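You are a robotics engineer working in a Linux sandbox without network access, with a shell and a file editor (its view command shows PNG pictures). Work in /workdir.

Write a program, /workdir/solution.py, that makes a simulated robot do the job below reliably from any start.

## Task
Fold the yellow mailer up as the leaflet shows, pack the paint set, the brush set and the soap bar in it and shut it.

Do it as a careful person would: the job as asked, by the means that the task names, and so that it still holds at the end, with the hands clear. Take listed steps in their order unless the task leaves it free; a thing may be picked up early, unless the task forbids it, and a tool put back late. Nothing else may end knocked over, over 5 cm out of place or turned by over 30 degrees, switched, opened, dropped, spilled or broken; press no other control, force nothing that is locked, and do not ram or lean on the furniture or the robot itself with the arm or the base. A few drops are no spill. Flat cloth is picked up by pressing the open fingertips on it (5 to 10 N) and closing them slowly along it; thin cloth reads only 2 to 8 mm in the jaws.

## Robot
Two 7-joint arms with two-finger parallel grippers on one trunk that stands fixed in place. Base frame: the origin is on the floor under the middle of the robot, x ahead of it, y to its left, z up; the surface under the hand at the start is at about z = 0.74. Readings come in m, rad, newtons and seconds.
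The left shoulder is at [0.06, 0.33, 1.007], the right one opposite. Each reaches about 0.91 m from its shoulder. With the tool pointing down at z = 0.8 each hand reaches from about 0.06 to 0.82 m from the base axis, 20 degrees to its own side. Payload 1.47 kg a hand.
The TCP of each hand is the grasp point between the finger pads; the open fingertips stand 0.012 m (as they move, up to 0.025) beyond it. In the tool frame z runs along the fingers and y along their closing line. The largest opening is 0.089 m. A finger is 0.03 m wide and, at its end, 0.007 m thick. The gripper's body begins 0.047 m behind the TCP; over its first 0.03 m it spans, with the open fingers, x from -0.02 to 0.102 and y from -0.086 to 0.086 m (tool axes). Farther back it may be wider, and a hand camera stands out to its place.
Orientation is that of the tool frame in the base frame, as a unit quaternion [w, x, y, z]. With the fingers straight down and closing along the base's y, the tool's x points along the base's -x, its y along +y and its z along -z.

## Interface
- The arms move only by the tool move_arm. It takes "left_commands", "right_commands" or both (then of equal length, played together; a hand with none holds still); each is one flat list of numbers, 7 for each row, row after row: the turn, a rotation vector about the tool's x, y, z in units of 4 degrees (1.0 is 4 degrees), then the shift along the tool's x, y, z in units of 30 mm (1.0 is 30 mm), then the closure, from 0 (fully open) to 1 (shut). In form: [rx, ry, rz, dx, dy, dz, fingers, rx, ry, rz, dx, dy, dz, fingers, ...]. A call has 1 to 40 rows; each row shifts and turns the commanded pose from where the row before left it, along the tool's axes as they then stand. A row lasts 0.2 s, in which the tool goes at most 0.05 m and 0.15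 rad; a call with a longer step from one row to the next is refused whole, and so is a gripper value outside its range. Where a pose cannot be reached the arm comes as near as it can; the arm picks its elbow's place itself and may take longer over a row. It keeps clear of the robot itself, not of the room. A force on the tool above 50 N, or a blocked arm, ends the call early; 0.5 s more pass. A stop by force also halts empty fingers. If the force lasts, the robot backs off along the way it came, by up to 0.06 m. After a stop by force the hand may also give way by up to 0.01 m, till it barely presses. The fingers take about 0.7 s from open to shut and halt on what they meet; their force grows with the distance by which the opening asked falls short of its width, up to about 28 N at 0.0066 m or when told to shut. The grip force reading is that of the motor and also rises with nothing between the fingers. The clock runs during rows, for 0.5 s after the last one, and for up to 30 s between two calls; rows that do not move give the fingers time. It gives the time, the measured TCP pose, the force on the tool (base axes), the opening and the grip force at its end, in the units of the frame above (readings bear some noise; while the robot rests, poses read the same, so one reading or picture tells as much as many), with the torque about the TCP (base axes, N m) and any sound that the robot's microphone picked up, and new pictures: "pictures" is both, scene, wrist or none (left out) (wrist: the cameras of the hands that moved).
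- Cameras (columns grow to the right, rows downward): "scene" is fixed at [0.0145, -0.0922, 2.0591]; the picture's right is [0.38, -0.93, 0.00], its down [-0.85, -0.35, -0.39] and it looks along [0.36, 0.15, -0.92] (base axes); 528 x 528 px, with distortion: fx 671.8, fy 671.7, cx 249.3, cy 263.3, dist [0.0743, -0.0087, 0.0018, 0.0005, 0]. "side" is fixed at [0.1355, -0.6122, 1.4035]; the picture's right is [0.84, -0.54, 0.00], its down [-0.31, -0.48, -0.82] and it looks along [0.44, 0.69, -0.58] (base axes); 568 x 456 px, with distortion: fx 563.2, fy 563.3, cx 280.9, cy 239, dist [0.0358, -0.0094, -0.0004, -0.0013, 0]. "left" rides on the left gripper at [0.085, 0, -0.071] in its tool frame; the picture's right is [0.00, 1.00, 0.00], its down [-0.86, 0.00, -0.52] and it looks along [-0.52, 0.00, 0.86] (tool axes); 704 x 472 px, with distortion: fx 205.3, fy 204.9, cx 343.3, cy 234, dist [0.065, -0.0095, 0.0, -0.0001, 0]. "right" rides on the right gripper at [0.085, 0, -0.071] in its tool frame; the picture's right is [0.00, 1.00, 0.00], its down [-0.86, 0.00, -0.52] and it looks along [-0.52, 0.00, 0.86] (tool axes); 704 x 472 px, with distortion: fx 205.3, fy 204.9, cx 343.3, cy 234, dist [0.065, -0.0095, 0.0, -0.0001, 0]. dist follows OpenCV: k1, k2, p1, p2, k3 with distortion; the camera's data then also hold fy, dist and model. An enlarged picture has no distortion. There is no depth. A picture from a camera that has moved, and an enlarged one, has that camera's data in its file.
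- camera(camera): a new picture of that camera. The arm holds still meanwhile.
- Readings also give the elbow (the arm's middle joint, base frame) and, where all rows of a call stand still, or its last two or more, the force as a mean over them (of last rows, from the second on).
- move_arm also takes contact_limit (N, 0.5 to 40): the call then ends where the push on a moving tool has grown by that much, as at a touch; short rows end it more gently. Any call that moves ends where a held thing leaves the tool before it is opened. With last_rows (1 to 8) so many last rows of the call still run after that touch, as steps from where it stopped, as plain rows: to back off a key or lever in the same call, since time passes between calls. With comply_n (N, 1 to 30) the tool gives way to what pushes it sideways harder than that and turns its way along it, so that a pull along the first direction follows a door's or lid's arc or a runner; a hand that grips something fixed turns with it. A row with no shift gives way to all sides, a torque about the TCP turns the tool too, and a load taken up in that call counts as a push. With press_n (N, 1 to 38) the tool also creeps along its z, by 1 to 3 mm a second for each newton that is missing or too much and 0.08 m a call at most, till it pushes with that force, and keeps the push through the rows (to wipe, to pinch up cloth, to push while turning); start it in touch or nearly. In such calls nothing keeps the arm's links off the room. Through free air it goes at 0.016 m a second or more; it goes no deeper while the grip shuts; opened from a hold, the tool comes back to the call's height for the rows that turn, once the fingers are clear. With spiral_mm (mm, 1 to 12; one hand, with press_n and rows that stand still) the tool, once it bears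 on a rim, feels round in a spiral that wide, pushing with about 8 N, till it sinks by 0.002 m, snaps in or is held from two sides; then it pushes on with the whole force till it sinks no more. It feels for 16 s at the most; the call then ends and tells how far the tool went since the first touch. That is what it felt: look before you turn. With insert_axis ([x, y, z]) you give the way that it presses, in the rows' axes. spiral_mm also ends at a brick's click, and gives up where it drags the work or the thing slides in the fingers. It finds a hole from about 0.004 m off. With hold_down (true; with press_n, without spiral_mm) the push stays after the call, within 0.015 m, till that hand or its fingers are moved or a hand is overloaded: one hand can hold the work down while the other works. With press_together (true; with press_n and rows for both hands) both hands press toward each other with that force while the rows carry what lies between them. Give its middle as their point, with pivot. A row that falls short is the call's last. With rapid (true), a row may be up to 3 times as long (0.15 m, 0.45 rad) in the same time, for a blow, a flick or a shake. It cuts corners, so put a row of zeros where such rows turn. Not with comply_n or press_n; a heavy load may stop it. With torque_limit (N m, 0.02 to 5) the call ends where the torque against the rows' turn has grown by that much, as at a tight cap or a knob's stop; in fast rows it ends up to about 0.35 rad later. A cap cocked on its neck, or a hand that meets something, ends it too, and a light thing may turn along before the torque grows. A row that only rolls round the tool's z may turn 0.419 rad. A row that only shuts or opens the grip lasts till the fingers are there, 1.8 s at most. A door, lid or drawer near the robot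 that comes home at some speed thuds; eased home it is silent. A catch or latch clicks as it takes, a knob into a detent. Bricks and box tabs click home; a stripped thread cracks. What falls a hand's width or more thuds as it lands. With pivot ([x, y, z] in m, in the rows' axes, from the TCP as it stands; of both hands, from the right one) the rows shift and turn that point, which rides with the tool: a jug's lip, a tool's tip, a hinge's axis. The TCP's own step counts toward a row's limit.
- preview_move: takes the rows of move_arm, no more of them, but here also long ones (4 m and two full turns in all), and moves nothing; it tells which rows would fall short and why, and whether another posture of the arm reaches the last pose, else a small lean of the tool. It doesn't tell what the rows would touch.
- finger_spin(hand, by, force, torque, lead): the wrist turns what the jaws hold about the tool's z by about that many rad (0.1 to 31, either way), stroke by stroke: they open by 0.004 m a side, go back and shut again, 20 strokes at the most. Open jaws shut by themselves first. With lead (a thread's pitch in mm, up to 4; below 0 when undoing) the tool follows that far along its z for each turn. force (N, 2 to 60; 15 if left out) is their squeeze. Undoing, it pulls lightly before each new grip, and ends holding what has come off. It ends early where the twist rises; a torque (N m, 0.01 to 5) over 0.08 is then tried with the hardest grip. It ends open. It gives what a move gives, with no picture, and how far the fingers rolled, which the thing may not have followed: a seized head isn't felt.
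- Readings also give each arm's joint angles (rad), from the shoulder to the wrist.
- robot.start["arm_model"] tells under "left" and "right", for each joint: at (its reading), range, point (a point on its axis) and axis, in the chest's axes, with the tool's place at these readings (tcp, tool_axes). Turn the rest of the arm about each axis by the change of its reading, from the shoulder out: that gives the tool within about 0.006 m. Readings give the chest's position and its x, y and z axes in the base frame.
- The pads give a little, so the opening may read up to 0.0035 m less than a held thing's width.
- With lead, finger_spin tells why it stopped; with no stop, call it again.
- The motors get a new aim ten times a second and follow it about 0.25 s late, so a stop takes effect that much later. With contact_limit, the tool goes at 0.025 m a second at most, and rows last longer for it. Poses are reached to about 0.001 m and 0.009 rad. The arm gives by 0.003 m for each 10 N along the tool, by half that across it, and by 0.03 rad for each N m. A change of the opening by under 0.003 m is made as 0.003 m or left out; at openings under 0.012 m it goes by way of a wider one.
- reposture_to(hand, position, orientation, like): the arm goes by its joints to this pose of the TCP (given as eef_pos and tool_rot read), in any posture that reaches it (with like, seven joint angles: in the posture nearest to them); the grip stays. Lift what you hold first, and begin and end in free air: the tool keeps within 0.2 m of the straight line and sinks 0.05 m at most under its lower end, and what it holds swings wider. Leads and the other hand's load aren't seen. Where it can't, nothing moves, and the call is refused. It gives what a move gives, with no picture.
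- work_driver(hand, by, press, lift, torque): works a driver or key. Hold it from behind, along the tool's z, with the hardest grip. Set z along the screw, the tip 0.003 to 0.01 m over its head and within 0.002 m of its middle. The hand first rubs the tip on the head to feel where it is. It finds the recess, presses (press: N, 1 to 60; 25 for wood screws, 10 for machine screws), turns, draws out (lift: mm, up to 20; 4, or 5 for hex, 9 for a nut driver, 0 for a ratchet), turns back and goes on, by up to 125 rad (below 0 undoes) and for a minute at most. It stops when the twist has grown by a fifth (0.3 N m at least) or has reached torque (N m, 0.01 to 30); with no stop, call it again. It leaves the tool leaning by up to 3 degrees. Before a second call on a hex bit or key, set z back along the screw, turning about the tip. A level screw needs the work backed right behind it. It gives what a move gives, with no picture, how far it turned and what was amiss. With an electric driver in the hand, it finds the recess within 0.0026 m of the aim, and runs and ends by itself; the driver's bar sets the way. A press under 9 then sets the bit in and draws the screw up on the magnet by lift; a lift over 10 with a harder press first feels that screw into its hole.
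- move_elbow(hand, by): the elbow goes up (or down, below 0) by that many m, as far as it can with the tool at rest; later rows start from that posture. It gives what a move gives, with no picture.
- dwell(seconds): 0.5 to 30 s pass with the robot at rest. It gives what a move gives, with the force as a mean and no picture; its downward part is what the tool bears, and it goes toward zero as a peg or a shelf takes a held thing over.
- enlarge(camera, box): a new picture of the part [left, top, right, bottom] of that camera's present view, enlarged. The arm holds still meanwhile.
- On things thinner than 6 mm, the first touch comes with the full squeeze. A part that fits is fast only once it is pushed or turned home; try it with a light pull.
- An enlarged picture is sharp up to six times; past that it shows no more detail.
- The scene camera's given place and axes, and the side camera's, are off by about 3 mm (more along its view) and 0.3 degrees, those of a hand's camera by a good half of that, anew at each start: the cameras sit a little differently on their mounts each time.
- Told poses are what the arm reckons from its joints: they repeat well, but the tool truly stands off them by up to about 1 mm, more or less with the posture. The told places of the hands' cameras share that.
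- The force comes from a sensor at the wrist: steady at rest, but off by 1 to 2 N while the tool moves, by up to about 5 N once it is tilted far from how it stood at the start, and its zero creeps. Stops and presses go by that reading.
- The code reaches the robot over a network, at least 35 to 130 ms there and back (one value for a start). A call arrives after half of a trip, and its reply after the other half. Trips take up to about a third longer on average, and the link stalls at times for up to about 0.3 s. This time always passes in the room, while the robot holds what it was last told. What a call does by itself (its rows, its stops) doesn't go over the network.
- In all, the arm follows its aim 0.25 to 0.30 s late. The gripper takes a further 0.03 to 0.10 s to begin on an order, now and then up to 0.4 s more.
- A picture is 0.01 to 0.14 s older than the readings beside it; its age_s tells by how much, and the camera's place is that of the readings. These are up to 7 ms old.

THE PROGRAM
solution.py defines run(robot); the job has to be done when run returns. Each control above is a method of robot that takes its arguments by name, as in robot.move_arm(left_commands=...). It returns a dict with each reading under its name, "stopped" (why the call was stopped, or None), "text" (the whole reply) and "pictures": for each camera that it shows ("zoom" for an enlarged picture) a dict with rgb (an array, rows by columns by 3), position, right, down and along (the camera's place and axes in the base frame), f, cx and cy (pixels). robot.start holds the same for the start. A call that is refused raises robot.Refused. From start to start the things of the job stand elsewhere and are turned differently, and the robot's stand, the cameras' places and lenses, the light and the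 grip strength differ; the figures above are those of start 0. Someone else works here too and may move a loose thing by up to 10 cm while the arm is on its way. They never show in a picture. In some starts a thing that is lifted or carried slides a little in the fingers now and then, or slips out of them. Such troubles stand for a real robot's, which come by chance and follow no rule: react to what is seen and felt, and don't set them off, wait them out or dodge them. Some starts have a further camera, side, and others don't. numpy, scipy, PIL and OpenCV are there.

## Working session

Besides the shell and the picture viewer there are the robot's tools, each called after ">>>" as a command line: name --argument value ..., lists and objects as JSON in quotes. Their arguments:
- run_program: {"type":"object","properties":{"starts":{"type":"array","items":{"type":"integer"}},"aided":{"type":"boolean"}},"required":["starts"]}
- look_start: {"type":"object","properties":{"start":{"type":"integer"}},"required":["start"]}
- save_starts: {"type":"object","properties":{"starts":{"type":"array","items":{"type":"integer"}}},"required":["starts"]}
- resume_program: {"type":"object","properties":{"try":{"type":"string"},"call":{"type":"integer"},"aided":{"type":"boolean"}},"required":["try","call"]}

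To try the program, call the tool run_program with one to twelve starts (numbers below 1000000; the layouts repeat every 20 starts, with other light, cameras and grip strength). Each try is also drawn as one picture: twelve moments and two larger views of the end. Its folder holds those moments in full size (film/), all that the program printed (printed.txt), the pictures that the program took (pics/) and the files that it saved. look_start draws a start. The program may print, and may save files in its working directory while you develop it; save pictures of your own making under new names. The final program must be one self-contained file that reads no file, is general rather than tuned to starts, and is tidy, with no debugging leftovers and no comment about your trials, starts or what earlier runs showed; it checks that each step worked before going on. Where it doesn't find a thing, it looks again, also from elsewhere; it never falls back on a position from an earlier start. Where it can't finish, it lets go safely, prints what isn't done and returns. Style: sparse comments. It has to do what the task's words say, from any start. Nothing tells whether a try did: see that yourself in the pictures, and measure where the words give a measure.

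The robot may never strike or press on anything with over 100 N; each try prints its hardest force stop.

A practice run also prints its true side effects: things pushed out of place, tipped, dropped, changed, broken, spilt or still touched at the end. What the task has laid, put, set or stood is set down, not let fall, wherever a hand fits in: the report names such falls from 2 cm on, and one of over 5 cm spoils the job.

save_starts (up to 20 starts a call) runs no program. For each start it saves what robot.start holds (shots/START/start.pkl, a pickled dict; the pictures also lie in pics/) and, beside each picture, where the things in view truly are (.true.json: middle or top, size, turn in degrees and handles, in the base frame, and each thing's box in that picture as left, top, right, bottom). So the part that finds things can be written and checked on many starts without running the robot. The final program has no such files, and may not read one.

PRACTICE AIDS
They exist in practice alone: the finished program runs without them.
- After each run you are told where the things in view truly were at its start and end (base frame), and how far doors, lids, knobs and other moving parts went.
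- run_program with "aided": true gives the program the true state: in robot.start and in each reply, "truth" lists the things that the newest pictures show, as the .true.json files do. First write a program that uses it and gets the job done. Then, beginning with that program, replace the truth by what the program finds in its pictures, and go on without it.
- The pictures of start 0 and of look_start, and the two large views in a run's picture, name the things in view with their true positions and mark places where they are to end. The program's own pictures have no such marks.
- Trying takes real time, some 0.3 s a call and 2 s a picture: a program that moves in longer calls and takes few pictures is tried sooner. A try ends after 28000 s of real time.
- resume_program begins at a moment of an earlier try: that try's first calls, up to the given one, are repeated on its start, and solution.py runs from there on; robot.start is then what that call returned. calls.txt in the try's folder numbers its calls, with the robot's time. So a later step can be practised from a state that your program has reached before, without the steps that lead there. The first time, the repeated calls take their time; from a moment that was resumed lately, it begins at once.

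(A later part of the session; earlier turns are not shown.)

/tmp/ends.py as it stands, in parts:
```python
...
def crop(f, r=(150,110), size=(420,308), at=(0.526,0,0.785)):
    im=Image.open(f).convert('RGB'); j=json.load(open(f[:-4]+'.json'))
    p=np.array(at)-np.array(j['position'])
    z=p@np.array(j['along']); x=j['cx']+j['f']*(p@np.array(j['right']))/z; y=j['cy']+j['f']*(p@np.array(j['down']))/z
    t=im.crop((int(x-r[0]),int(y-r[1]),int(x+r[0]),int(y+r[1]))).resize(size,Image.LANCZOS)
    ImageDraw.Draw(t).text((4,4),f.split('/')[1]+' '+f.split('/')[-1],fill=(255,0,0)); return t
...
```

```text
truly, parts that move: yellow mailer tuck flap turns from 90 (shut) to 0 (open) degrees: -0 at the start, -0.2 to 117.7 on the way, 88.6 at the end; yellow mailer lid turns from 90 (shut) to 0 (open) degrees: -0 at the start, -1.5 to 91 on the way, 91 at the end; yellow mailer left front ear turns from 90 (shut) to 0 (open) degrees: -0 at the start, -0.1 to 148.5 on the way, 89.5 at the end; yellow mailer left outer wall turns from 90 (shut) to 0 (open) degrees: -0 at the start, -0 to 90.4 on the way, 89.6 at the end; yellow mailer left lid wing turns from 90 (shut) to 0 (open) degrees: 0 at the start, -0.7 to 93.4 on the way, 89 at the end; yellow mailer left wall top turns from 90 (shut) to 0 (open) degrees: 0 at the start, -0.1 to 98.4 on the way, 93 at the end; yellow mailer front wall turns from 90 (shut) to 0 (open) degrees: 0 at the start, 0 to 133.9 on the way, 89.2 at the end; yellow mailer left inner wall turns from 90 (shut) to 0 (open) degrees: 0 at the start, 0 to 109.3 on the way, 86.4 at the end
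The mailer is packed and shut.

start 147: the program ran to its end; ended at 881 s after 420 calls; force stops 0; side effects: none; picture: runs/104_start147/film.png
truly, at the start (base frame, m): yellow mailer middle [0.434, 0.061, 0.741], turned -92.0 degrees; paint set middle [0.402, 0.424, 0.749], turned -21.0 degrees; yellow mailer inside top [0.438, 0.061, 0.743], turned -92.0 degrees; brush set middle [0.354, -0.272, 0.748], turned -60.0 degrees; soap bar middle [0.509, 0.372, 0.749], turned -100.0 degrees; yellow mailer left inner wall middle [0.442, 0.255, 0.741], turned to 0.0 degrees (shut 90.0, open 0.0); yellow mailer left wall top middle [0.44, 0.221, 0.741], turned to 0.0 degrees (shut 90.0, open 0.0); yellow mailer right outer wall middle [0.428, -0.064, 0.741], turned to 0.0 degrees (shut 90.0, open 0.0); yellow mailer right back ear middle [0.52, -0.06, 0.741], turned to 0.0 degrees (shut 90.0, open 0.0); yellow mailer right wall top middle [0.427, -0.098, 0.741], turned to 0.0 degrees (shut 90.0, open 0.0); yellow mailer back wall middle [0.527, 0.057, 0.741], turned to -0.0 degrees (shut 90.0, open 0.0); yellow mailer left outer wall middle [0.439, 0.186, 0.741], turned to 0.0 degrees (shut 90.0, open 0.0); yellow mailer left front ear middle [0.347, 0.182, 0.741], turned to -0.0 degrees (shut 90.0, open 0.0); yellow mailer right inner wall middle [0.426, -0.133, 0.741], turned to 0.0 degrees (shut 90.0, open 0.0); yellow mailer right front ear middle [0.337, -0.052, 0.741], turned to -0.0 degrees (shut 90.0, open 0.0); yellow mailer front wall middle [0.341, 0.065, 0.741], turned to 0.0 degrees (shut 90.0, open 0.0)
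truly, at the end (base frame, m): yellow mailer middle [0.524, 0.0, 0.741], turned -90.0 degrees; paint set middle [0.523, 0.017, 0.752], turned -180.0 degrees; yellow mailer inside top [0.528, 0.0, 0.743], turned -90.0 degrees; brush set middle [0.511, -0.003, 0.769], turned -91.0 degrees; soap bar middle [0.514, -0.05, 0.752], turned -1.0 degrees; yellow mailer left wall top middle [0.523, 0.09, 0.804], turned to 93.0 degrees (shut 90.0, open 0.0); yellow mailer right wall top middle [0.524, -0.09, 0.804], turned to 92.9 degrees (shut 90.0, open 0.0); yellow mailer left front ear middle [0.489, 0.09, 0.772], turned to 89.5 degrees (shut 90.0, open 0.0); yellow mailer right front ear middle [0.49, -0.09, 0.772], turned to 89.5 degrees (shut 90.0, open 0.0); yellow mailer left outer wall middle [0.523, 0.094, 0.773], turned to 89.6 degrees (shut 90.0, open 0.0); yellow mailer right outer wall middle [0.524, -0.093, 0.773], turned to 89.6 degrees (shut 90.0, open 0.0); yellow mailer left lid wing middle [0.524, 0.082, 0.779], turned to 89.0 degrees (shut 90.0, open 0.0); yellow mailer left inner wall middle [0.523, 0.086, 0.773], turned to 86.4 degrees (shut 90.0, open 0.0); yellow mailer right lid wing middle [0.524, -0.082, 0.779], turned to 89.0 degrees (shut 90.0, open 0.0); yellow mailer right inner wall middle [0.524, -0.086, 0.773], turned to 86.4 degrees (shut 90.0, open 0.0); yellow mailer left back ear middle [0.557, 0.09, 0.771], turned to 89.6 degrees (shut 90.0, open 0.0)
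truly, parts that move: yellow mailer left inner wall turns from 90 (shut) to 0 (open) degrees: 0 at the start, 0 to 109.1 on the way, 86.4 at the end; yellow mailer left wall top turns from 90 (shut) to 0 (open) degrees: 0 at the start, -0.1 to 98.4 on the way, 93 at the end; yellow mailer right outer wall turns from 90 (shut) to 0 (open) degrees: 0 at the start, 0 to 92.9 on the way, 89.6 at the end; yellow mailer right back ear turns from 90 (shut) to 0 (open) degrees: 0 at the start, -1.3 to 151.1 on the way, 89.6 at the end; yellow mailer right wall top turns from 90 (shut) to 0 (open) degrees: 0 at the start, 0 to 98.2 on the way, 92.9 at the end; yellow mailer back wall turns from 90 (shut) to 0 (open) degrees: -0 at the start, -0.3 to 136 on the way, 91.2 at the end; yellow mailer left outer wall turns from 90 (shut) to 0 (open) degrees: 0 at the start, 0 to 90.4 on the way, 89.6 at the end; yellow mailer left front ear turns from 90 (shut) to 0 (open) degrees: -0 at the start, -0.1 to 149.6 on the way, 89.5 at the end
pack: stopped in row 8 (left hand): the held thing left the tool; the commanded pose is now the measured one
pack: stopped in row 13 (left hand): the held thing left the tool; the commanded pose is now the measured one
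The mailer is packed and shut.
```

```bash
cd /workdir && cmp solution.py /tmp/final_104.py && echo same && ls runs | grep '^104' && cat /tmp/ends.py && wc -l solution.py
```

```text
same
104_start136
104_start137
104_start138
104_start139
104_start140
104_start141
104_start142
104_start143
104_start144
104_start145
104_start146
104_start147
import glob, json, sys, numpy as np
from PIL import Image, ImageDraw
def crop(f, r=(150,110), size=(420,308), at=(0.526,0,0.785)):
    im=Image.open(f).convert('RGB'); j=json.load(open(f[:-4]+'.json'))
    p=np.array(at)-np.array(j['position'])
    z=p@np.array(j['along']); x=j['cx']+j['f']*(p@np.array(j['right']))/z; y=j['cy']+j['f']*(p@np.array(j['down']))/z
    t=im.crop((int(x-r[0]),int(y-r[1]),int(x+r[0]),int(y+r[1]))).resize(size,Image.LANCZOS)
    ImageDraw.Draw(t).text((4,4),f.split('/')[1]+' '+f.split('/')[-1],fill=(255,0,0)); return t
if __name__=='__main__':
    tiles=[]
    for s in (125,128,129,132):
        tiles.append(crop(sorted(glob.glob(f'runs/102_start{s}/pics/*_left.png'))[-1]))
    for s in (125,128,129,132):
        tiles.append(crop(sorted(glob.glob(f'runs/102_start{s}/pics/*_scene.png'))[-1],(75,55)))
    W=Image.new('RGB',(420*4,308*2))
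    for i,t in enumerate(tiles): W.paste(t,(i%4*420,i//4*308))
    W.save('/tmp/ends.png')
1530 solution.py
```

```bash
cd /workdir && cat > /tmp/ends2.py <<'E'
import sys,glob
sys.path.insert(0,'/tmp')
from ends import crop
from PIL import Image
run=sys.argv[1]
ds=sorted(glob.glob(f'runs/{run}_start*'))
tiles=[crop(sorted(glob.glob(d+'/pics/*_left.png'))[-1],size=(375,275)) for d in ds]
W=Image.new('RGB',(375*4,275*3))
for i,t in enumerate(tiles): W.paste(t,(i%4*375,i//4*275))
W.save('/tmp/ends2.png')
E
python3 /tmp/ends2.py 104; for s in runs/104_start*; do echo $s; tail -n 2 $s/printed.txt; done
```

```text
runs/104_start136
The mailer is packed and shut.
runs/104_start137
The mailer is packed and shut.
runs/104_start138
The mailer is packed and shut.
runs/104_start139
The mailer is packed and shut.
runs/104_start140
raise front: stopped in row 6 (left hand): the held thing left the tool; the commanded pose is now the measured one
The mailer is packed and shut.
runs/104_start141
The mailer is packed and shut.
runs/104_start142
pack: stopped in row 28 (left hand): the held thing left the tool; the commanded pose is now the measured one
The mailer is packed and shut.
runs/104_start143
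The mailer is packed and shut.
runs/104_start144
The mailer is packed and shut.
runs/104_start145
The mailer is packed and shut.
runs/104_start146
The mailer is packed and shut.
runs/104_start147
pack: stopped in row 13 (left hand): the held thing left the tool; the commanded pose is now the measured one
The mailer is packed and shut.
```

View /tmp/ends2.png

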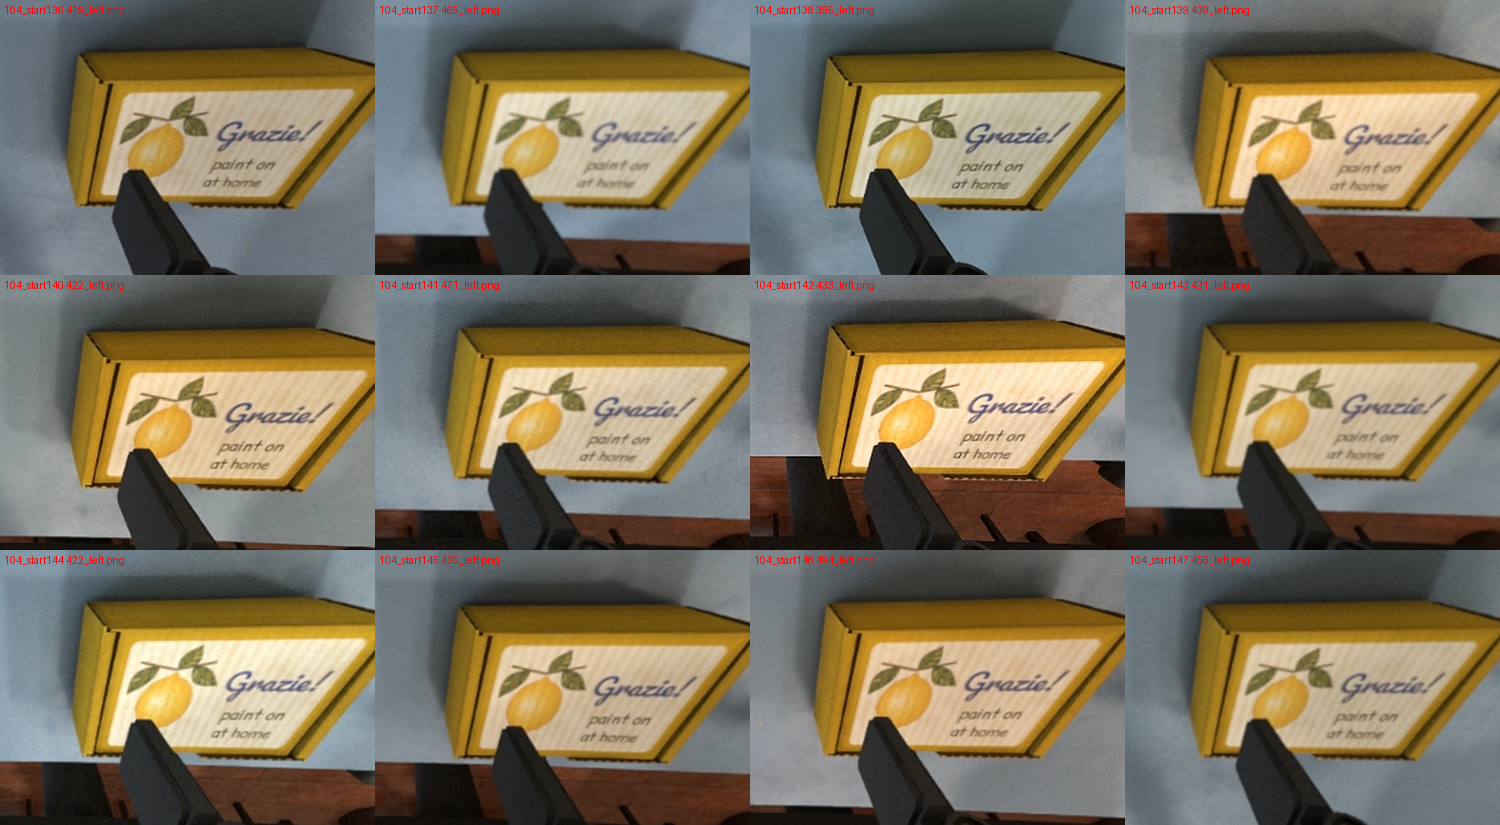

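>>> run_program --starts '[148,149,150,151,152,153,154,155,156,157,158,159]'

```text
start 148: the program ran to its end; ended at 851 s after 390 calls; force stops 0; side effects: none; picture: runs/105_start148/film.png
truly, at the start (base frame, m): yellow mailer middle [0.551, 0.031, 0.741], turned -104.0 degrees; paint set middle [0.732, 0.356, 0.749], turned -86.0 degrees; yellow mailer inside top [0.555, 0.03, 0.743], turned -104.0 degrees; brush set middle [0.573, -0.369, 0.748], turned -91.0 degrees; soap bar middle [0.529, 0.318, 0.749], turned 82.0 degrees; yellow mailer right inner wall middle [0.503, -0.157, 0.741], turned to 0.0 degrees (shut 90.0, open 0.0); yellow mailer right wall top middle [0.511, -0.124, 0.741], turned to 0.0 degrees (shut 90.0, open 0.0); yellow mailer right outer wall middle [0.52, -0.09, 0.741], turned to 0.0 degrees (shut 90.0, open 0.0); yellow mailer right back ear middle [0.611, -0.105, 0.741], turned to 0.0 degrees (shut 90.0, open 0.0); yellow mailer left front ear middle [0.491, 0.168, 0.741], turned to -0.0 degrees (shut 90.0, open 0.0); yellow mailer right front ear middle [0.433, -0.06, 0.741], turned to -0.0 degrees (shut 90.0, open 0.0); yellow mailer right lid wing middle [0.704, -0.117, 0.741], turned to 0.0 degrees (shut 90.0, open 0.0); yellow mailer left inner wall middle [0.598, 0.219, 0.741], turned to 0.0 degrees (shut 90.0, open 0.0); yellow mailer left wall top middle [0.59, 0.186, 0.741], turned to 0.0 degrees (shut 90.0, open 0.0); yellow mailer left outer wall middle [0.581, 0.152, 0.741], turned to 0.0 degrees (shut 90.0, open 0.0); yellow mailer back wall middle [0.641, 0.008, 0.741], turned to -0.0 degrees (shut 90.0, open 0.0)
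truly, at the end (base frame, m): yellow mailer middle [0.525, -0.003, 0.741], turned -89.0 degrees; paint set middle [0.53, 0.013, 0.752], turned -179.0 degrees; yellow mailer inside top [0.529, -0.003, 0.743], turned -89.0 degrees; brush set middle [0.512, -0.007, 0.769], turned -89.0 degrees; soap bar middle [0.519, -0.055, 0.752], turned 180.0 degrees; yellow mailer right wall top middle [0.526, -0.093, 0.804], turned to 92.9 degrees (shut 90.0, open 0.0); yellow mailer left wall top middle [0.524, 0.087, 0.804], turned to 93.4 degrees (shut 90.0, open 0.0); yellow mailer right front ear middle [0.491, -0.093, 0.772], turned to 89.5 degrees (shut 90.0, open 0.0); yellow mailer left front ear middle [0.489, 0.087, 0.772], turned to 89.5 degrees (shut 90.0, open 0.0); yellow mailer right outer wall middle [0.526, -0.097, 0.773], turned to 89.6 degrees (shut 90.0, open 0.0); yellow mailer right lid wing middle [0.525, -0.085, 0.78], turned to 89.0 degrees (shut 90.0, open 0.0); yellow mailer left outer wall middle [0.524, 0.091, 0.773], turned to 89.6 degrees (shut 90.0, open 0.0); yellow mailer right inner wall middle [0.526, -0.089, 0.773], turned to 86.5 degrees (shut 90.0, open 0.0); yellow mailer left lid wing middle [0.524, 0.079, 0.78], turned to 89.0 degrees (shut 90.0, open 0.0); yellow mailer left inner wall middle [0.524, 0.083, 0.773], turned to 86.0 degrees (shut 90.0, open 0.0); yellow mailer right back ear middle [0.559, -0.093, 0.771], turned to 89.6 degrees (shut 90.0, open 0.0)
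truly, parts that move: yellow mailer right inner wall turns from 90 (shut) to 0 (open) degrees: 0 at the start, 0 to 109 on the way, 86.5 at the end; yellow mailer right wall top turns from 90 (shut) to 0 (open) degrees: 0 at the start, 0 to 98.3 on the way, 92.9 at the end; yellow mailer right outer wall turns from 90 (shut) to 0 (open) degrees: 0 at the start, 0 to 92.1 on the way, 89.6 at the end; yellow mailer right back ear turns from 90 (shut) to 0 (open) degrees: 0 at the start, -1.2 to 152.4 on the way, 89.6 at the end; yellow mailer left front ear turns from 90 (shut) to 0 (open) degrees: -0 at the start, -0.1 to 150.3 on the way, 89.5 at the end; yellow mailer right front ear turns from 90 (shut) to 0 (open) degrees: -0 at the start, -0.2 to 149.6 on the way, 89.5 at the end; yellow mailer right lid wing turns from 90 (shut) to 0 (open) degrees: 0 at the start, 0 to 94.8 on the way, 89 at the end; yellow mailer left inner wall turns from 90 (shut) to 0 (open) degrees: 0 at the start, 0 to 108.4 on the way, 86 at the end
The mailer is packed and shut.

start 149: the program ran to its end; ended at 980 s after 469 calls; force stops 0; side effects: none; picture: runs/105_start149/film.png
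truly, at the start (base frame, m): yellow mailer middle [0.59, 0.009, 0.741], turned -129.0 degrees; paint set middle [0.59, 0.293, 0.749], turned 24.0 degrees; yellow mailer inside top [0.593, 0.006, 0.743], turned -129.0 degrees; brush set middle [0.58, -0.431, 0.748], turned 9.0 degrees; soap bar middle [0.772, 0.337, 0.749], turned 107.0 degrees; yellow mailer right inner wall middle [0.467, -0.141, 0.741], turned to 0.0 degrees (shut 90.0, open 0.0); yellow mailer right wall top middle [0.489, -0.115, 0.741], turned to 0.0 degrees (shut 90.0, open 0.0); yellow mailer right outer wall middle [0.511, -0.088, 0.741], turned to 0.0 degrees (shut 90.0, open 0.0); yellow mailer right front ear middle [0.445, -0.023, 0.741], turned to -0.0 degrees (shut 90.0, open 0.0); yellow mailer right back ear middle [0.587, -0.14, 0.741], turned to 0.0 degrees (shut 90.0, open 0.0); yellow mailer front wall middle [0.519, 0.068, 0.741], turned to 0.0 degrees (shut 90.0, open 0.0); yellow mailer left front ear middle [0.594, 0.158, 0.741], turned to -0.0 degrees (shut 90.0, open 0.0); yellow mailer right lid wing middle [0.667, -0.19, 0.741], turned to 0.0 degrees (shut 90.0, open 0.0); yellow mailer back wall middle [0.662, -0.05, 0.741], turned to -0.0 degrees (shut 90.0, open 0.0); yellow mailer left outer wall middle [0.67, 0.106, 0.741], turned to 0.0 degrees (shut 90.0, open 0.0); yellow mailer left wall top middle [0.692, 0.132, 0.741], turned to 0.0 degrees (shut 90.0, open 0.0)
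truly, at the end (base frame, m): yellow mailer middle [0.527, -0.004, 0.741], turned -90.0 degrees; paint set middle [0.529, 0.015, 0.752], turned -179.0 degrees; yellow mailer inside top [0.531, -0.004, 0.743], turned -90.0 degrees; brush set middle [0.514, -0.008, 0.769], turned -90.0 degrees; soap bar middle [0.519, -0.053, 0.752], turned 0.0 degrees; yellow mailer right wall top middle [0.527, -0.094, 0.804], turned to 92.8 degrees (shut 90.0, open 0.0); yellow mailer left wall top middle [0.526, 0.087, 0.804], turned to 92.9 degrees (shut 90.0, open 0.0); yellow mailer right front ear middle [0.493, -0.094, 0.772], turned to 89.5 degrees (shut 90.0, open 0.0); yellow mailer left front ear middle [0.492, 0.086, 0.772], turned to 89.5 degrees (shut 90.0, open 0.0); yellow mailer right outer wall middle [0.527, -0.097, 0.773], turned to 89.6 degrees (shut 90.0, open 0.0); yellow mailer left outer wall middle [0.526, 0.09, 0.773], turned to 89.6 degrees (shut 90.0, open 0.0); yellow mailer right lid wing middle [0.527, -0.086, 0.779], turned to 89.0 degrees (shut 90.0, open 0.0); yellow mailer right inner wall middle [0.527, -0.09, 0.773], turned to 86.5 degrees (shut 90.0, open 0.0); yellow mailer left lid wing middle [0.526, 0.079, 0.779], turned to 89.0 degrees (shut 90.0, open 0.0); yellow mailer left inner wall middle [0.526, 0.083, 0.773], turned to 86.5 degrees (shut 90.0, open 0.0); yellow mailer right back ear middle [0.561, -0.094, 0.771], turned to 89.6 degrees (shut 90.0, open 0.0)
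truly, parts that move: yellow mailer right inner wall turns from 90 (shut) to 0 (open) degrees: 0 at the start, 0 to 109.1 on the way, 86.5 at the end; yellow mailer right wall top turns from 90 (shut) to 0 (open) degrees: 0 at the start, -0.1 to 98.2 on the way, 92.8 at the end; yellow mailer right outer wall turns from 90 (shut) to 0 (open) degrees: 0 at the start, -0.1 to 92.7 on the way, 89.6 at the end; yellow mailer right front ear turns from 90 (shut) to 0 (open) degrees: -0 at the start, -0.8 to 149 on the way, 89.5 at the end; yellow mailer right back ear turns from 90 (shut) to 0 (open) degrees: 0 at the start, -0.8 to 150.7 on the way, 89.6 at the end; yellow mailer front wall turns from 90 (shut) to 0 (open) degrees: 0 at the start, 0 to 134.8 on the way, 89.2 at the end; yellow mailer left front ear turns from 90 (shut) to 0 (open) degrees: -0 at the start, -0.8 to 148.6 on the way, 89.5 at the end; yellow mailer right lid wing turns from 90 (shut) to 0 (open) degrees: 0 at the start, 0 to 95 on the way, 89 at the end
raise front: stopped in row 7 (left hand): the held thing left the tool; the commanded pose is now the measured one
raise back: stopped in row 8 (right hand): the held thing left the tool; the commanded pose is now the measured one
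pack: stopped in row 13 (left hand): the held thing left the tool; the commanded pose is now the measured one
The mailer is packed and shut.

start 150: the program ran to its end; ended at 865 s after 418 calls; force stops 0; side effects: none; picture: runs/105_start150/film.png
truly, at the start (base frame, m): yellow mailer middle [0.557, 0.033, 0.741], turned -105.0 degrees; paint set middle [0.788, 0.374, 0.749], turned 14.0 degrees; yellow mailer inside top [0.56, 0.032, 0.743], turned -105.0 degrees; brush set middle [0.579, -0.353, 0.748], turned 174.0 degrees; soap bar middle [0.745, 0.169, 0.749], turned -3.0 degrees; yellow mailer right front ear middle [0.437, -0.056, 0.741], turned to -0.0 degrees (shut 90.0, open 0.0); yellow mailer right inner wall middle [0.506, -0.154, 0.741], turned to 0.0 degrees (shut 90.0, open 0.0); yellow mailer right wall top middle [0.515, -0.121, 0.741], turned to 0.0 degrees (shut 90.0, open 0.0); yellow mailer right outer wall middle [0.524, -0.088, 0.741], turned to 0.0 degrees (shut 90.0, open 0.0); yellow mailer right back ear middle [0.614, -0.104, 0.741], turned to 0.0 degrees (shut 90.0, open 0.0); yellow mailer front wall middle [0.467, 0.057, 0.741], turned to 0.0 degrees (shut 90.0, open 0.0); yellow mailer left front ear middle [0.499, 0.17, 0.741], turned to -0.0 degrees (shut 90.0, open 0.0); yellow mailer back wall middle [0.646, 0.009, 0.741], turned to -0.0 degrees (shut 90.0, open 0.0); yellow mailer right lid wing middle [0.708, -0.117, 0.741], turned to 0.0 degrees (shut 90.0, open 0.0); yellow mailer left outer wall middle [0.589, 0.154, 0.741], turned to 0.0 degrees (shut 90.0, open 0.0); yellow mailer left wall top middle [0.598, 0.187, 0.741], turned to 0.0 degrees (shut 90.0, open 0.0)
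truly, at the end (base frame, m): yellow mailer middle [0.525, -0.001, 0.741], turned -90.0 degrees; paint set middle [0.521, 0.016, 0.752], turned -179.0 degrees; yellow mailer inside top [0.529, -0.001, 0.743], turned -90.0 degrees; brush set middle [0.513, -0.006, 0.769], turned 90.0 degrees; soap bar middle [0.52, -0.052, 0.752], turned -180.0 degrees; yellow mailer right wall top middle [0.526, -0.091, 0.804], turned to 92.9 degrees (shut 90.0, open 0.0); yellow mailer left wall top middle [0.525, 0.089, 0.804], turned to 93.2 degrees (shut 90.0, open 0.0); yellow mailer right front ear middle [0.491, -0.091, 0.772], turned to 89.5 degrees (shut 90.0, open 0.0); yellow mailer left front ear middle [0.49, 0.089, 0.772], turned to 89.5 degrees (shut 90.0, open 0.0); yellow mailer right outer wall middle [0.526, -0.094, 0.773], turned to 89.6 degrees (shut 90.0, open 0.0); yellow mailer left outer wall middle [0.525, 0.093, 0.773], turned to 89.6 degrees (shut 90.0, open 0.0); yellow mailer right lid wing middle [0.526, -0.083, 0.779], turned to 89.0 degrees (shut 90.0, open 0.0); yellow mailer right inner wall middle [0.526, -0.087, 0.773], turned to 86.5 degrees (shut 90.0, open 0.0); yellow mailer left lid wing middle [0.525, 0.082, 0.779], turned to 89.0 degrees (shut 90.0, open 0.0); yellow mailer left inner wall middle [0.525, 0.086, 0.773], turned to 86.2 degrees (shut 90.0, open 0.0); yellow mailer right back ear middle [0.559, -0.091, 0.771], turned to 89.6 degrees (shut 90.0, open 0.0)
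truly, parts that move: yellow mailer right front ear turns from 90 (shut) to 0 (open) degrees: -0 at the start, -0.6 to 148.3 on the way, 89.5 at the end; yellow mailer right inner wall turns from 90 (shut) to 0 (open) degrees: 0 at the start, 0 to 109.2 on the way, 86.5 at the end; yellow mailer right wall top turns from 90 (shut) to 0 (open) degrees: 0 at the start, -0.1 to 98.1 on the way, 92.9 at the end; yellow mailer right outer wall turns from 90 (shut) to 0 (open) degrees: 0 at the start, 0 to 92.7 on the way, 89.6 at the end; yellow mailer right back ear turns from 90 (shut) to 0 (open) degrees: 0 at the start, -1.2 to 150.7 on the way, 89.6 at the end; yellow mailer front wall turns from 90 (shut) to 0 (open) degrees: 0 at the start, 0 to 134.6 on the way, 89.2 at the end; yellow mailer left front ear turns from 90 (shut) to 0 (open) degrees: -0 at the start, -0.6 to 150.9 on the way, 89.5 at the end; yellow mailer back wall turns from 90 (shut) to 0 (open) degrees: -0 at the start, -0 to 136.3 on the way, 91.2 at the end
The mailer is packed and shut.

start 151: the program ran to its end; ended at 796 s after 375 calls; force stops 0; side effects: none; picture: runs/105_start151/film.png
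truly, at the start (base frame, m): yellow mailer middle [0.454, -0.043, 0.741], turned -87.0 degrees; paint set middle [0.491, 0.246, 0.749], turned 61.0 degrees; yellow mailer inside top [0.458, -0.043, 0.743], turned -87.0 degrees; brush set middle [0.369, -0.49, 0.748], turned 85.0 degrees; soap bar middle [0.585, 0.145, 0.749], turned -108.0 degrees; yellow mailer left inner wall middle [0.444, 0.151, 0.741], turned to 0.0 degrees (shut 90.0, open 0.0); yellow mailer left wall top middle [0.445, 0.117, 0.741], turned to 0.0 degrees (shut 90.0, open 0.0); yellow mailer left outer wall middle [0.447, 0.082, 0.741], turned to 0.0 degrees (shut 90.0, open 0.0); yellow mailer left front ear middle [0.356, 0.07, 0.741], turned to -0.0 degrees (shut 90.0, open 0.0); yellow mailer left back ear middle [0.539, 0.079, 0.741], turned to 0.0 degrees (shut 90.0, open 0.0); yellow mailer right wall top middle [0.462, -0.202, 0.741], turned to 0.0 degrees (shut 90.0, open 0.0); yellow mailer right inner wall middle [0.464, -0.237, 0.741], turned to 0.0 degrees (shut 90.0, open 0.0); yellow mailer right front ear middle [0.368, -0.165, 0.741], turned to -0.0 degrees (shut 90.0, open 0.0); yellow mailer right outer wall middle [0.46, -0.168, 0.741], turned to 0.0 degrees (shut 90.0, open 0.0); yellow mailer right back ear middle [0.551, -0.155, 0.741], turned to 0.0 degrees (shut 90.0, open 0.0); yellow mailer front wall middle [0.361, -0.048, 0.741], turned to 0.0 degrees (shut 90.0, open 0.0)
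truly, at the end (base frame, m): yellow mailer middle [0.525, -0.001, 0.741], turned -90.0 degrees; paint set middle [0.527, 0.018, 0.752], turned -179.0 degrees; yellow mailer inside top [0.529, -0.001, 0.743], turned -90.0 degrees; brush set middle [0.512, -0.001, 0.769], turned 90.0 degrees; soap bar middle [0.517, -0.05, 0.752], turned 180.0 degrees; yellow mailer right wall top middle [0.525, -0.091, 0.804], turned to 92.7 degrees (shut 90.0, open 0.0); yellow mailer left wall top middle [0.524, 0.089, 0.804], turned to 93.0 degrees (shut 90.0, open 0.0); yellow mailer right front ear middle [0.491, -0.091, 0.772], turned to 89.5 degrees (shut 90.0, open 0.0); yellow mailer left front ear middle [0.49, 0.089, 0.772], turned to 89.5 degrees (shut 90.0, open 0.0); yellow mailer right outer wall middle [0.525, -0.095, 0.773], turned to 89.6 degrees (shut 90.0, open 0.0); yellow mailer left outer wall middle [0.524, 0.092, 0.773], turned to 89.6 degrees (shut 90.0, open 0.0); yellow mailer right lid wing middle [0.526, -0.083, 0.779], turned to 89.0 degrees (shut 90.0, open 0.0); yellow mailer right inner wall middle [0.525, -0.087, 0.773], turned to 86.6 degrees (shut 90.0, open 0.0); yellow mailer left lid wing middle [0.524, 0.081, 0.779], turned to 89.0 degrees (shut 90.0, open 0.0); yellow mailer left inner wall middle [0.524, 0.085, 0.773], turned to 86.4 degrees (shut 90.0, open 0.0); yellow mailer right back ear middle [0.559, -0.091, 0.771], turned to 89.6 degrees (shut 90.0, open 0.0)
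truly, parts that move: yellow mailer left inner wall turns from 90 (shut) to 0 (open) degrees: 0 at the start, 0 to 108.6 on the way, 86.4 at the end; yellow mailer left wall top turns from 90 (shut) to 0 (open) degrees: 0 at the start, 0 to 98.3 on the way, 93 at the end; yellow mailer left outer wall turns from 90 (shut) to 0 (open) degrees: 0 at the start, 0 to 90.4 on the way, 89.6 at the end; yellow mailer left front ear turns from 90 (shut) to 0 (open) degrees: -0 at the start, -0.4 to 148.8 on the way, 89.5 at the end; yellow mailer left back ear turns from 90 (shut) to 0 (open) degrees: 0 at the start, -1.4 to 151.2 on the way, 89.6 at the end; yellow mailer right wall top turns from 90 (shut) to 0 (open) degrees: 0 at the start, 0 to 98.1 on the way, 92.7 at the end; yellow mailer right inner wall turns from 90 (shut) to 0 (open) degrees: 0 at the start, 0 to 109.7 on the way, 86.6 at the end; yellow mailer right front ear turns from 90 (shut) to 0 (open) degrees: -0 at the start, -0.4 to 149.2 on the way, 89.5 at the end
The mailer is packed and shut.

start 152: the program ran to its end; ended at 825 s after 398 calls; force stops 0; side effects: none; picture: runs/105_start152/film.png
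truly, at the start (base frame, m): yellow mailer middle [0.544, 0.091, 0.741], turned -122.0 degrees; paint set middle [0.507, 0.473, 0.749], turned 18.0 degrees; yellow mailer inside top [0.548, 0.089, 0.743], turned -122.0 degrees; brush set middle [0.47, -0.236, 0.748], turned 122.0 degrees; soap bar middle [0.627, 0.465, 0.749], turned -31.0 degrees; yellow mailer right inner wall middle [0.442, -0.073, 0.741], turned to 0.0 degrees (shut 90.0, open 0.0); yellow mailer right wall top middle [0.46, -0.044, 0.741], turned to 0.0 degrees (shut 90.0, open 0.0); yellow mailer right outer wall middle [0.478, -0.015, 0.741], turned to 0.0 degrees (shut 90.0, open 0.0); yellow mailer right back ear middle [0.56, -0.057, 0.741], turned to 0.0 degrees (shut 90.0, open 0.0); yellow mailer right front ear middle [0.404, 0.04, 0.741], turned to -0.0 degrees (shut 90.0, open 0.0); yellow mailer right lid wing middle [0.646, -0.096, 0.741], turned to 0.0 degrees (shut 90.0, open 0.0); yellow mailer back wall middle [0.623, 0.042, 0.741], turned to -0.0 degrees (shut 90.0, open 0.0); yellow mailer front wall middle [0.466, 0.14, 0.741], turned to 0.0 degrees (shut 90.0, open 0.0); yellow mailer lid middle [0.701, -0.006, 0.741], turned to -0.0 degrees (shut 90.0, open 0.0); yellow mailer left front ear middle [0.528, 0.24, 0.741], turned to -0.0 degrees (shut 90.0, open 0.0); yellow mailer tuck flap middle [0.775, -0.052, 0.741], turned to -0.0 degrees (shut 90.0, open 0.0)
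truly, at the end (base frame, m): yellow mailer middle [0.524, 0.002, 0.741], turned -90.0 degrees; paint set middle [0.523, 0.021, 0.752], turned 180.0 degrees; yellow mailer inside top [0.528, 0.001, 0.743], turned -90.0 degrees; brush set middle [0.51, 0.002, 0.769], turned 89.0 degrees; soap bar middle [0.514, -0.047, 0.752], turned 179.0 degrees; yellow mailer left wall top middle [0.524, 0.092, 0.804], turned to 92.9 degrees (shut 90.0, open 0.0); yellow mailer right wall top middle [0.523, -0.089, 0.804], turned to 92.9 degrees (shut 90.0, open 0.0); yellow mailer left front ear middle [0.49, 0.092, 0.772], turned to 89.5 degrees (shut 90.0, open 0.0); yellow mailer right front ear middle [0.489, -0.088, 0.772], turned to 89.5 degrees (shut 90.0, open 0.0); yellow mailer left outer wall middle [0.524, 0.095, 0.773], turned to 89.6 degrees (shut 90.0, open 0.0); yellow mailer right outer wall middle [0.523, -0.092, 0.773], turned to 89.6 degrees (shut 90.0, open 0.0); yellow mailer left lid wing middle [0.524, 0.084, 0.779], turned to 89.0 degrees (shut 90.0, open 0.0); yellow mailer left inner wall middle [0.524, 0.088, 0.773], turned to 86.4 degrees (shut 90.0, open 0.0); yellow mailer right lid wing middle [0.523, -0.081, 0.779], turned to 89.0 degrees (shut 90.0, open 0.0); yellow mailer right inner wall middle [0.523, -0.085, 0.773], turned to 86.4 degrees (shut 90.0, open 0.0); yellow mailer left back ear middle [0.558, 0.091, 0.771], turned to 89.6 degrees (shut 90.0, open 0.0)
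truly, parts that move: yellow mailer right inner wall turns from 90 (shut) to 0 (open) degrees: 0 at the start, 0 to 108.9 on the way, 86.4 at the end; yellow mailer right wall top turns from 90 (shut) to 0 (open) degrees: 0 at the start, -0.1 to 99.1 on the way, 92.9 at the end; yellow mailer right outer wall turns from 90 (shut) to 0 (open) degrees: 0 at the start, 0 to 92.7 on the way, 89.6 at the end; yellow mailer right back ear turns from 90 (shut) to 0 (open) degrees: 0 at the start, -1.3 to 152.2 on the way, 89.6 at the end; yellow mailer right front ear turns from 90 (shut) to 0 (open) degrees: -0 at the start, -0.1 to 149.3 on the way, 89.5 at the end; yellow mailer right lid wing turns from 90 (shut) to 0 (open) degrees: 0 at the start, 0 to 92.9 on the way, 89 at the end; yellow mailer back wall turns from 90 (shut) to 0 (open) degrees: -0 at the start, -0.7 to 135.9 on the way, 91.1 at the end; yellow mailer front wall turns from 90 (shut) to 0 (open) degrees: 0 at the start, 0 to 134.1 on the way, 89.2 at the end
roll side: stopped in row 6 (right hand): the held thing left the tool; the commanded pose is now the measured one
The mailer is packed and shut.

start 153: the program ran to its end; ended at 908 s after 417 calls; force stops 0; side effects: none; picture: runs/105_start153/film.png
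truly, at the start (base frame, m): yellow mailer middle [0.402, -0.009, 0.741], turned -65.0 degrees; paint set middle [0.495, 0.432, 0.749], turned 66.0 degrees; yellow mailer inside top [0.406, -0.007, 0.743], turned -65.0 degrees; brush set middle [0.376, -0.388, 0.748], turned -108.0 degrees; soap bar middle [0.515, 0.271, 0.749], turned -168.0 degrees; yellow mailer right wall top middle [0.47, -0.153, 0.741], turned to 0.0 degrees (shut 90.0, open 0.0); yellow mailer right outer wall middle [0.455, -0.122, 0.741], turned to 0.0 degrees (shut 90.0, open 0.0); yellow mailer left back ear middle [0.435, 0.137, 0.741], turned to 0.0 degrees (shut 90.0, open 0.0); yellow mailer right inner wall middle [0.485, -0.184, 0.741], turned to 0.0 degrees (shut 90.0, open 0.0); yellow mailer right front ear middle [0.369, -0.154, 0.741], turned to -0.0 degrees (shut 90.0, open 0.0); yellow mailer left wall top middle [0.334, 0.136, 0.741], turned to 0.0 degrees (shut 90.0, open 0.0); yellow mailer left lid wing middle [0.525, 0.166, 0.741], turned to 0.0 degrees (shut 90.0, open 0.0); yellow mailer left inner wall middle [0.319, 0.167, 0.741], turned to 0.0 degrees (shut 90.0, open 0.0); yellow mailer left outer wall middle [0.349, 0.105, 0.741], turned to 0.0 degrees (shut 90.0, open 0.0); yellow mailer right back ear middle [0.535, -0.076, 0.741], turned to 0.0 degrees (shut 90.0, open 0.0); yellow mailer front wall middle [0.318, -0.048, 0.741], turned to 0.0 degrees (shut 90.0, open 0.0)
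truly, at the end (base frame, m): yellow mailer middle [0.526, 0.0, 0.741], turned -90.0 degrees; paint set middle [0.526, 0.018, 0.752], turned -180.0 degrees; yellow mailer inside top [0.53, 0.0, 0.743], turned -90.0 degrees; brush set middle [0.513, -0.003, 0.769], turned 90.0 degrees; soap bar middle [0.517, -0.05, 0.752], turned -1.0 degrees; yellow mailer left wall top middle [0.526, 0.09, 0.804], turned to 93.0 degrees (shut 90.0, open 0.0); yellow mailer right wall top middle [0.527, -0.09, 0.804], turned to 92.8 degrees (shut 90.0, open 0.0); yellow mailer left front ear middle [0.492, 0.09, 0.772], turned to 89.5 degrees (shut 90.0, open 0.0); yellow mailer right front ear middle [0.492, -0.09, 0.772], turned to 89.5 degrees (shut 90.0, open 0.0); yellow mailer left outer wall middle [0.526, 0.093, 0.773], turned to 89.6 degrees (shut 90.0, open 0.0); yellow mailer right outer wall middle [0.527, -0.094, 0.773], turned to 89.6 degrees (shut 90.0, open 0.0); yellow mailer left lid wing middle [0.526, 0.082, 0.779], turned to 89.0 degrees (shut 90.0, open 0.0); yellow mailer left inner wall middle [0.526, 0.086, 0.773], turned to 86.4 degrees (shut 90.0, open 0.0); yellow mailer right lid wing middle [0.527, -0.083, 0.779], turned to 89.0 degrees (shut 90.0, open 0.0); yellow mailer right inner wall middle [0.527, -0.087, 0.773], turned to 86.5 degrees (shut 90.0, open 0.0); yellow mailer left back ear middle [0.56, 0.09, 0.771], turned to 89.6 degrees (shut 90.0, open 0.0)
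truly, parts that move: yellow mailer right wall top turns from 90 (shut) to 0 (open) degrees: 0 at the start, -0.1 to 98.1 on the way, 92.8 at the end; yellow mailer right outer wall turns from 90 (shut) to 0 (open) degrees: 0 at the start, 0 to 92.6 on the way, 89.6 at the end; yellow mailer left back ear turns from 90 (shut) to 0 (open) degrees: 0 at the start, -1.2 to 152.4 on the way, 89.6 at the end; yellow mailer right inner wall turns from 90 (shut) to 0 (open) degrees: 0 at the start, 0 to 109.4 on the way, 86.5 at the end; yellow mailer right front ear turns from 90 (shut) to 0 (open) degrees: -0 at the start, -0.1 to 149.4 on the way, 89.5 at the end; yellow mailer left wall top turns from 90 (shut) to 0 (open) degrees: 0 at the start, -0.1 to 98.5 on the way, 93 at the end; yellow mailer left lid wing turns from 90 (shut) to 0 (open) degrees: 0 at the start, -0.1 to 94 on the way, 89 at the end; yellow mailer left inner wall turns from 90 (shut) to 0 (open) degrees: 0 at the start, 0 to 109.8 on the way, 86.4 at the end
The mailer is packed and shut.

start 154: the program ran to its end; ended at 885 s after 425 calls; force stops 0; side effects: none; picture: runs/105_start154/film.png
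truly, at the start (base frame, m): yellow mailer middle [0.505, -0.097, 0.741], turned -102.0 degrees; paint set middle [0.479, 0.232, 0.749], turned -24.0 degrees; yellow mailer inside top [0.508, -0.098, 0.743], turned -102.0 degrees; brush set middle [0.543, -0.395, 0.748], turned -138.0 degrees; soap bar middle [0.65, 0.273, 0.749], turned 123.0 degrees; yellow mailer right back ear middle [0.57, -0.231, 0.741], turned to 0.0 degrees (shut 90.0, open 0.0); yellow mailer right wall top middle [0.471, -0.253, 0.741], turned to 0.0 degrees (shut 90.0, open 0.0); yellow mailer right outer wall middle [0.478, -0.219, 0.741], turned to 0.0 degrees (shut 90.0, open 0.0); yellow mailer left inner wall middle [0.545, 0.093, 0.741], turned to 0.0 degrees (shut 90.0, open 0.0); yellow mailer right inner wall middle [0.464, -0.287, 0.741], turned to 0.0 degrees (shut 90.0, open 0.0); yellow mailer right lid wing middle [0.664, -0.239, 0.741], turned to 0.0 degrees (shut 90.0, open 0.0); yellow mailer left wall top middle [0.538, 0.06, 0.741], turned to 0.0 degrees (shut 90.0, open 0.0); yellow mailer back wall middle [0.596, -0.116, 0.741], turned to -0.0 degrees (shut 90.0, open 0.0); yellow mailer left front ear middle [0.44, 0.037, 0.741], turned to -0.0 degrees (shut 90.0, open 0.0); yellow mailer left outer wall middle [0.531, 0.025, 0.741], turned to 0.0 degrees (shut 90.0, open 0.0); yellow mailer lid middle [0.685, -0.136, 0.741], turned to -0.0 degrees (shut 90.0, open 0.0)
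truly, at the end (base frame, m): yellow mailer middle [0.524, -0.001, 0.741], turned -89.0 degrees; paint set middle [0.525, 0.018, 0.752], turned -179.0 degrees; yellow mailer inside top [0.528, -0.001, 0.743], turned -89.0 degrees; brush set middle [0.512, -0.007, 0.769], turned 90.0 degrees; soap bar middle [0.514, -0.052, 0.752], turned 0.0 degrees; yellow mailer right wall top middle [0.525, -0.091, 0.804], turned to 93.0 degrees (shut 90.0, open 0.0); yellow mailer left wall top middle [0.522, 0.09, 0.804], turned to 93.0 degrees (shut 90.0, open 0.0); yellow mailer right front ear middle [0.491, -0.091, 0.772], turned to 89.5 degrees (shut 90.0, open 0.0); yellow mailer left front ear middle [0.488, 0.089, 0.772], turned to 89.5 degrees (shut 90.0, open 0.0); yellow mailer right outer wall middle [0.525, -0.094, 0.773], turned to 89.6 degrees (shut 90.0, open 0.0); yellow mailer left outer wall middle [0.522, 0.093, 0.773], turned to 89.6 degrees (shut 90.0, open 0.0); yellow mailer right lid wing middle [0.525, -0.083, 0.779], turned to 89.0 degrees (shut 90.0, open 0.0); yellow mailer right inner wall middle [0.525, -0.087, 0.773], turned to 86.3 degrees (shut 90.0, open 0.0); yellow mailer left lid wing middle [0.522, 0.082, 0.779], turned to 89.0 degrees (shut 90.0, open 0.0); yellow mailer left inner wall middle [0.522, 0.086, 0.773], turned to 86.3 degrees (shut 90.0, open 0.0); yellow mailer left back ear middle [0.555, 0.09, 0.771], turned to 89.6 degrees (shut 90.0, open 0.0)
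truly, parts that move: yellow mailer right back ear turns from 90 (shut) to 0 (open) degrees: 0 at the start, -1.3 to 151.9 on the way, 89.6 at the end; yellow mailer right wall top turns from 90 (shut) to 0 (open) degrees: 0 at the start, -0.1 to 98.5 on the way, 93 at the end; yellow mailer right outer wall turns from 90 (shut) to 0 (open) degrees: 0 at the start, 0 to 93.1 on the way, 89.6 at the end; yellow mailer left inner wall turns from 90 (shut) to 0 (open) degrees: 0 at the start, 0 to 109.3 on the way, 86.3 at the end; yellow mailer right inner wall turns from 90 (shut) to 0 (open) degrees: 0 at the start, 0 to 107.7 on the way, 86.3 at the end; yellow mailer right lid wing turns from 90 (shut) to 0 (open) degrees: 0 at the start, 0 to 93.7 on the way, 89 at the end; yellow mailer left wall top turns from 90 (shut) to 0 (open) degrees: 0 at the start, 0 to 98.4 on the way, 93 at the end; yellow mailer back wall turns from 90 (shut) to 0 (open) degrees: -0 at the start, -0 to 135.8 on the way, 91.2 at the end
The mailer is packed and shut.

start 155: the program ran to its end; ended at 843 s after 389 calls; force stops 0; side effects: none; picture: runs/105_start155/film.png
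truly, at the start (base frame, m): yellow mailer middle [0.558, 0.07, 0.741], turned -85.0 degrees; paint set middle [0.697, 0.336, 0.749], turned 89.0 degrees; yellow mailer inside top [0.562, 0.07, 0.743], turned -85.0 degrees; brush set middle [0.516, -0.281, 0.748], turned -173.0 degrees; soap bar middle [0.584, 0.476, 0.749], turned 77.0 degrees; yellow mailer left inner wall middle [0.543, 0.263, 0.741], turned to 0.0 degrees (shut 90.0, open 0.0); yellow mailer left wall top middle [0.545, 0.229, 0.741], turned to 0.0 degrees (shut 90.0, open 0.0); yellow mailer left outer wall middle [0.548, 0.194, 0.741], turned to 0.0 degrees (shut 90.0, open 0.0); yellow mailer right front ear middle [0.476, -0.055, 0.741], turned to -0.0 degrees (shut 90.0, open 0.0); yellow mailer left front ear middle [0.458, 0.179, 0.741], turned to -0.0 degrees (shut 90.0, open 0.0); yellow mailer right outer wall middle [0.568, -0.055, 0.741], turned to 0.0 degrees (shut 90.0, open 0.0); yellow mailer right wall top middle [0.571, -0.09, 0.741], turned to 0.0 degrees (shut 90.0, open 0.0); yellow mailer front wall middle [0.466, 0.062, 0.741], turned to 0.0 degrees (shut 90.0, open 0.0); yellow mailer left back ear middle [0.64, 0.194, 0.741], turned to 0.0 degrees (shut 90.0, open 0.0); yellow mailer right inner wall middle [0.574, -0.124, 0.741], turned to 0.0 degrees (shut 90.0, open 0.0); yellow mailer right back ear middle [0.659, -0.04, 0.741], turned to 0.0 degrees (shut 90.0, open 0.0)
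truly, at the end (base frame, m): yellow mailer middle [0.523, -0.002, 0.741], turned -88.0 degrees; paint set middle [0.522, 0.017, 0.752], turned -178.0 degrees; yellow mailer inside top [0.527, -0.001, 0.743], turned -88.0 degrees; brush set middle [0.51, -0.003, 0.769], turned 92.0 degrees; soap bar middle [0.519, -0.051, 0.752], turned -179.0 degrees; yellow mailer right wall top middle [0.526, -0.092, 0.804], turned to 92.6 degrees (shut 90.0, open 0.0); yellow mailer left wall top middle [0.521, 0.089, 0.804], turned to 93.0 degrees (shut 90.0, open 0.0); yellow mailer right front ear middle [0.491, -0.093, 0.772], turned to 89.5 degrees (shut 90.0, open 0.0); yellow mailer left front ear middle [0.487, 0.088, 0.772], turned to 89.5 degrees (shut 90.0, open 0.0); yellow mailer right outer wall middle [0.526, -0.095, 0.773], turned to 89.6 degrees (shut 90.0, open 0.0); yellow mailer left outer wall middle [0.521, 0.092, 0.773], turned to 89.6 degrees (shut 90.0, open 0.0); yellow mailer right lid wing middle [0.526, -0.084, 0.779], turned to 89.0 degrees (shut 90.0, open 0.0); yellow mailer right inner wall middle [0.526, -0.088, 0.773], turned to 86.8 degrees (shut 90.0, open 0.0); yellow mailer left lid wing middle [0.521, 0.081, 0.779], turned to 89.0 degrees (shut 90.0, open 0.0); yellow mailer left inner wall middle [0.521, 0.085, 0.773], turned to 86.3 degrees (shut 90.0, open 0.0); yellow mailer left back ear middle [0.554, 0.089, 0.771], turned to 89.6 degrees (shut 90.0, open 0.0)
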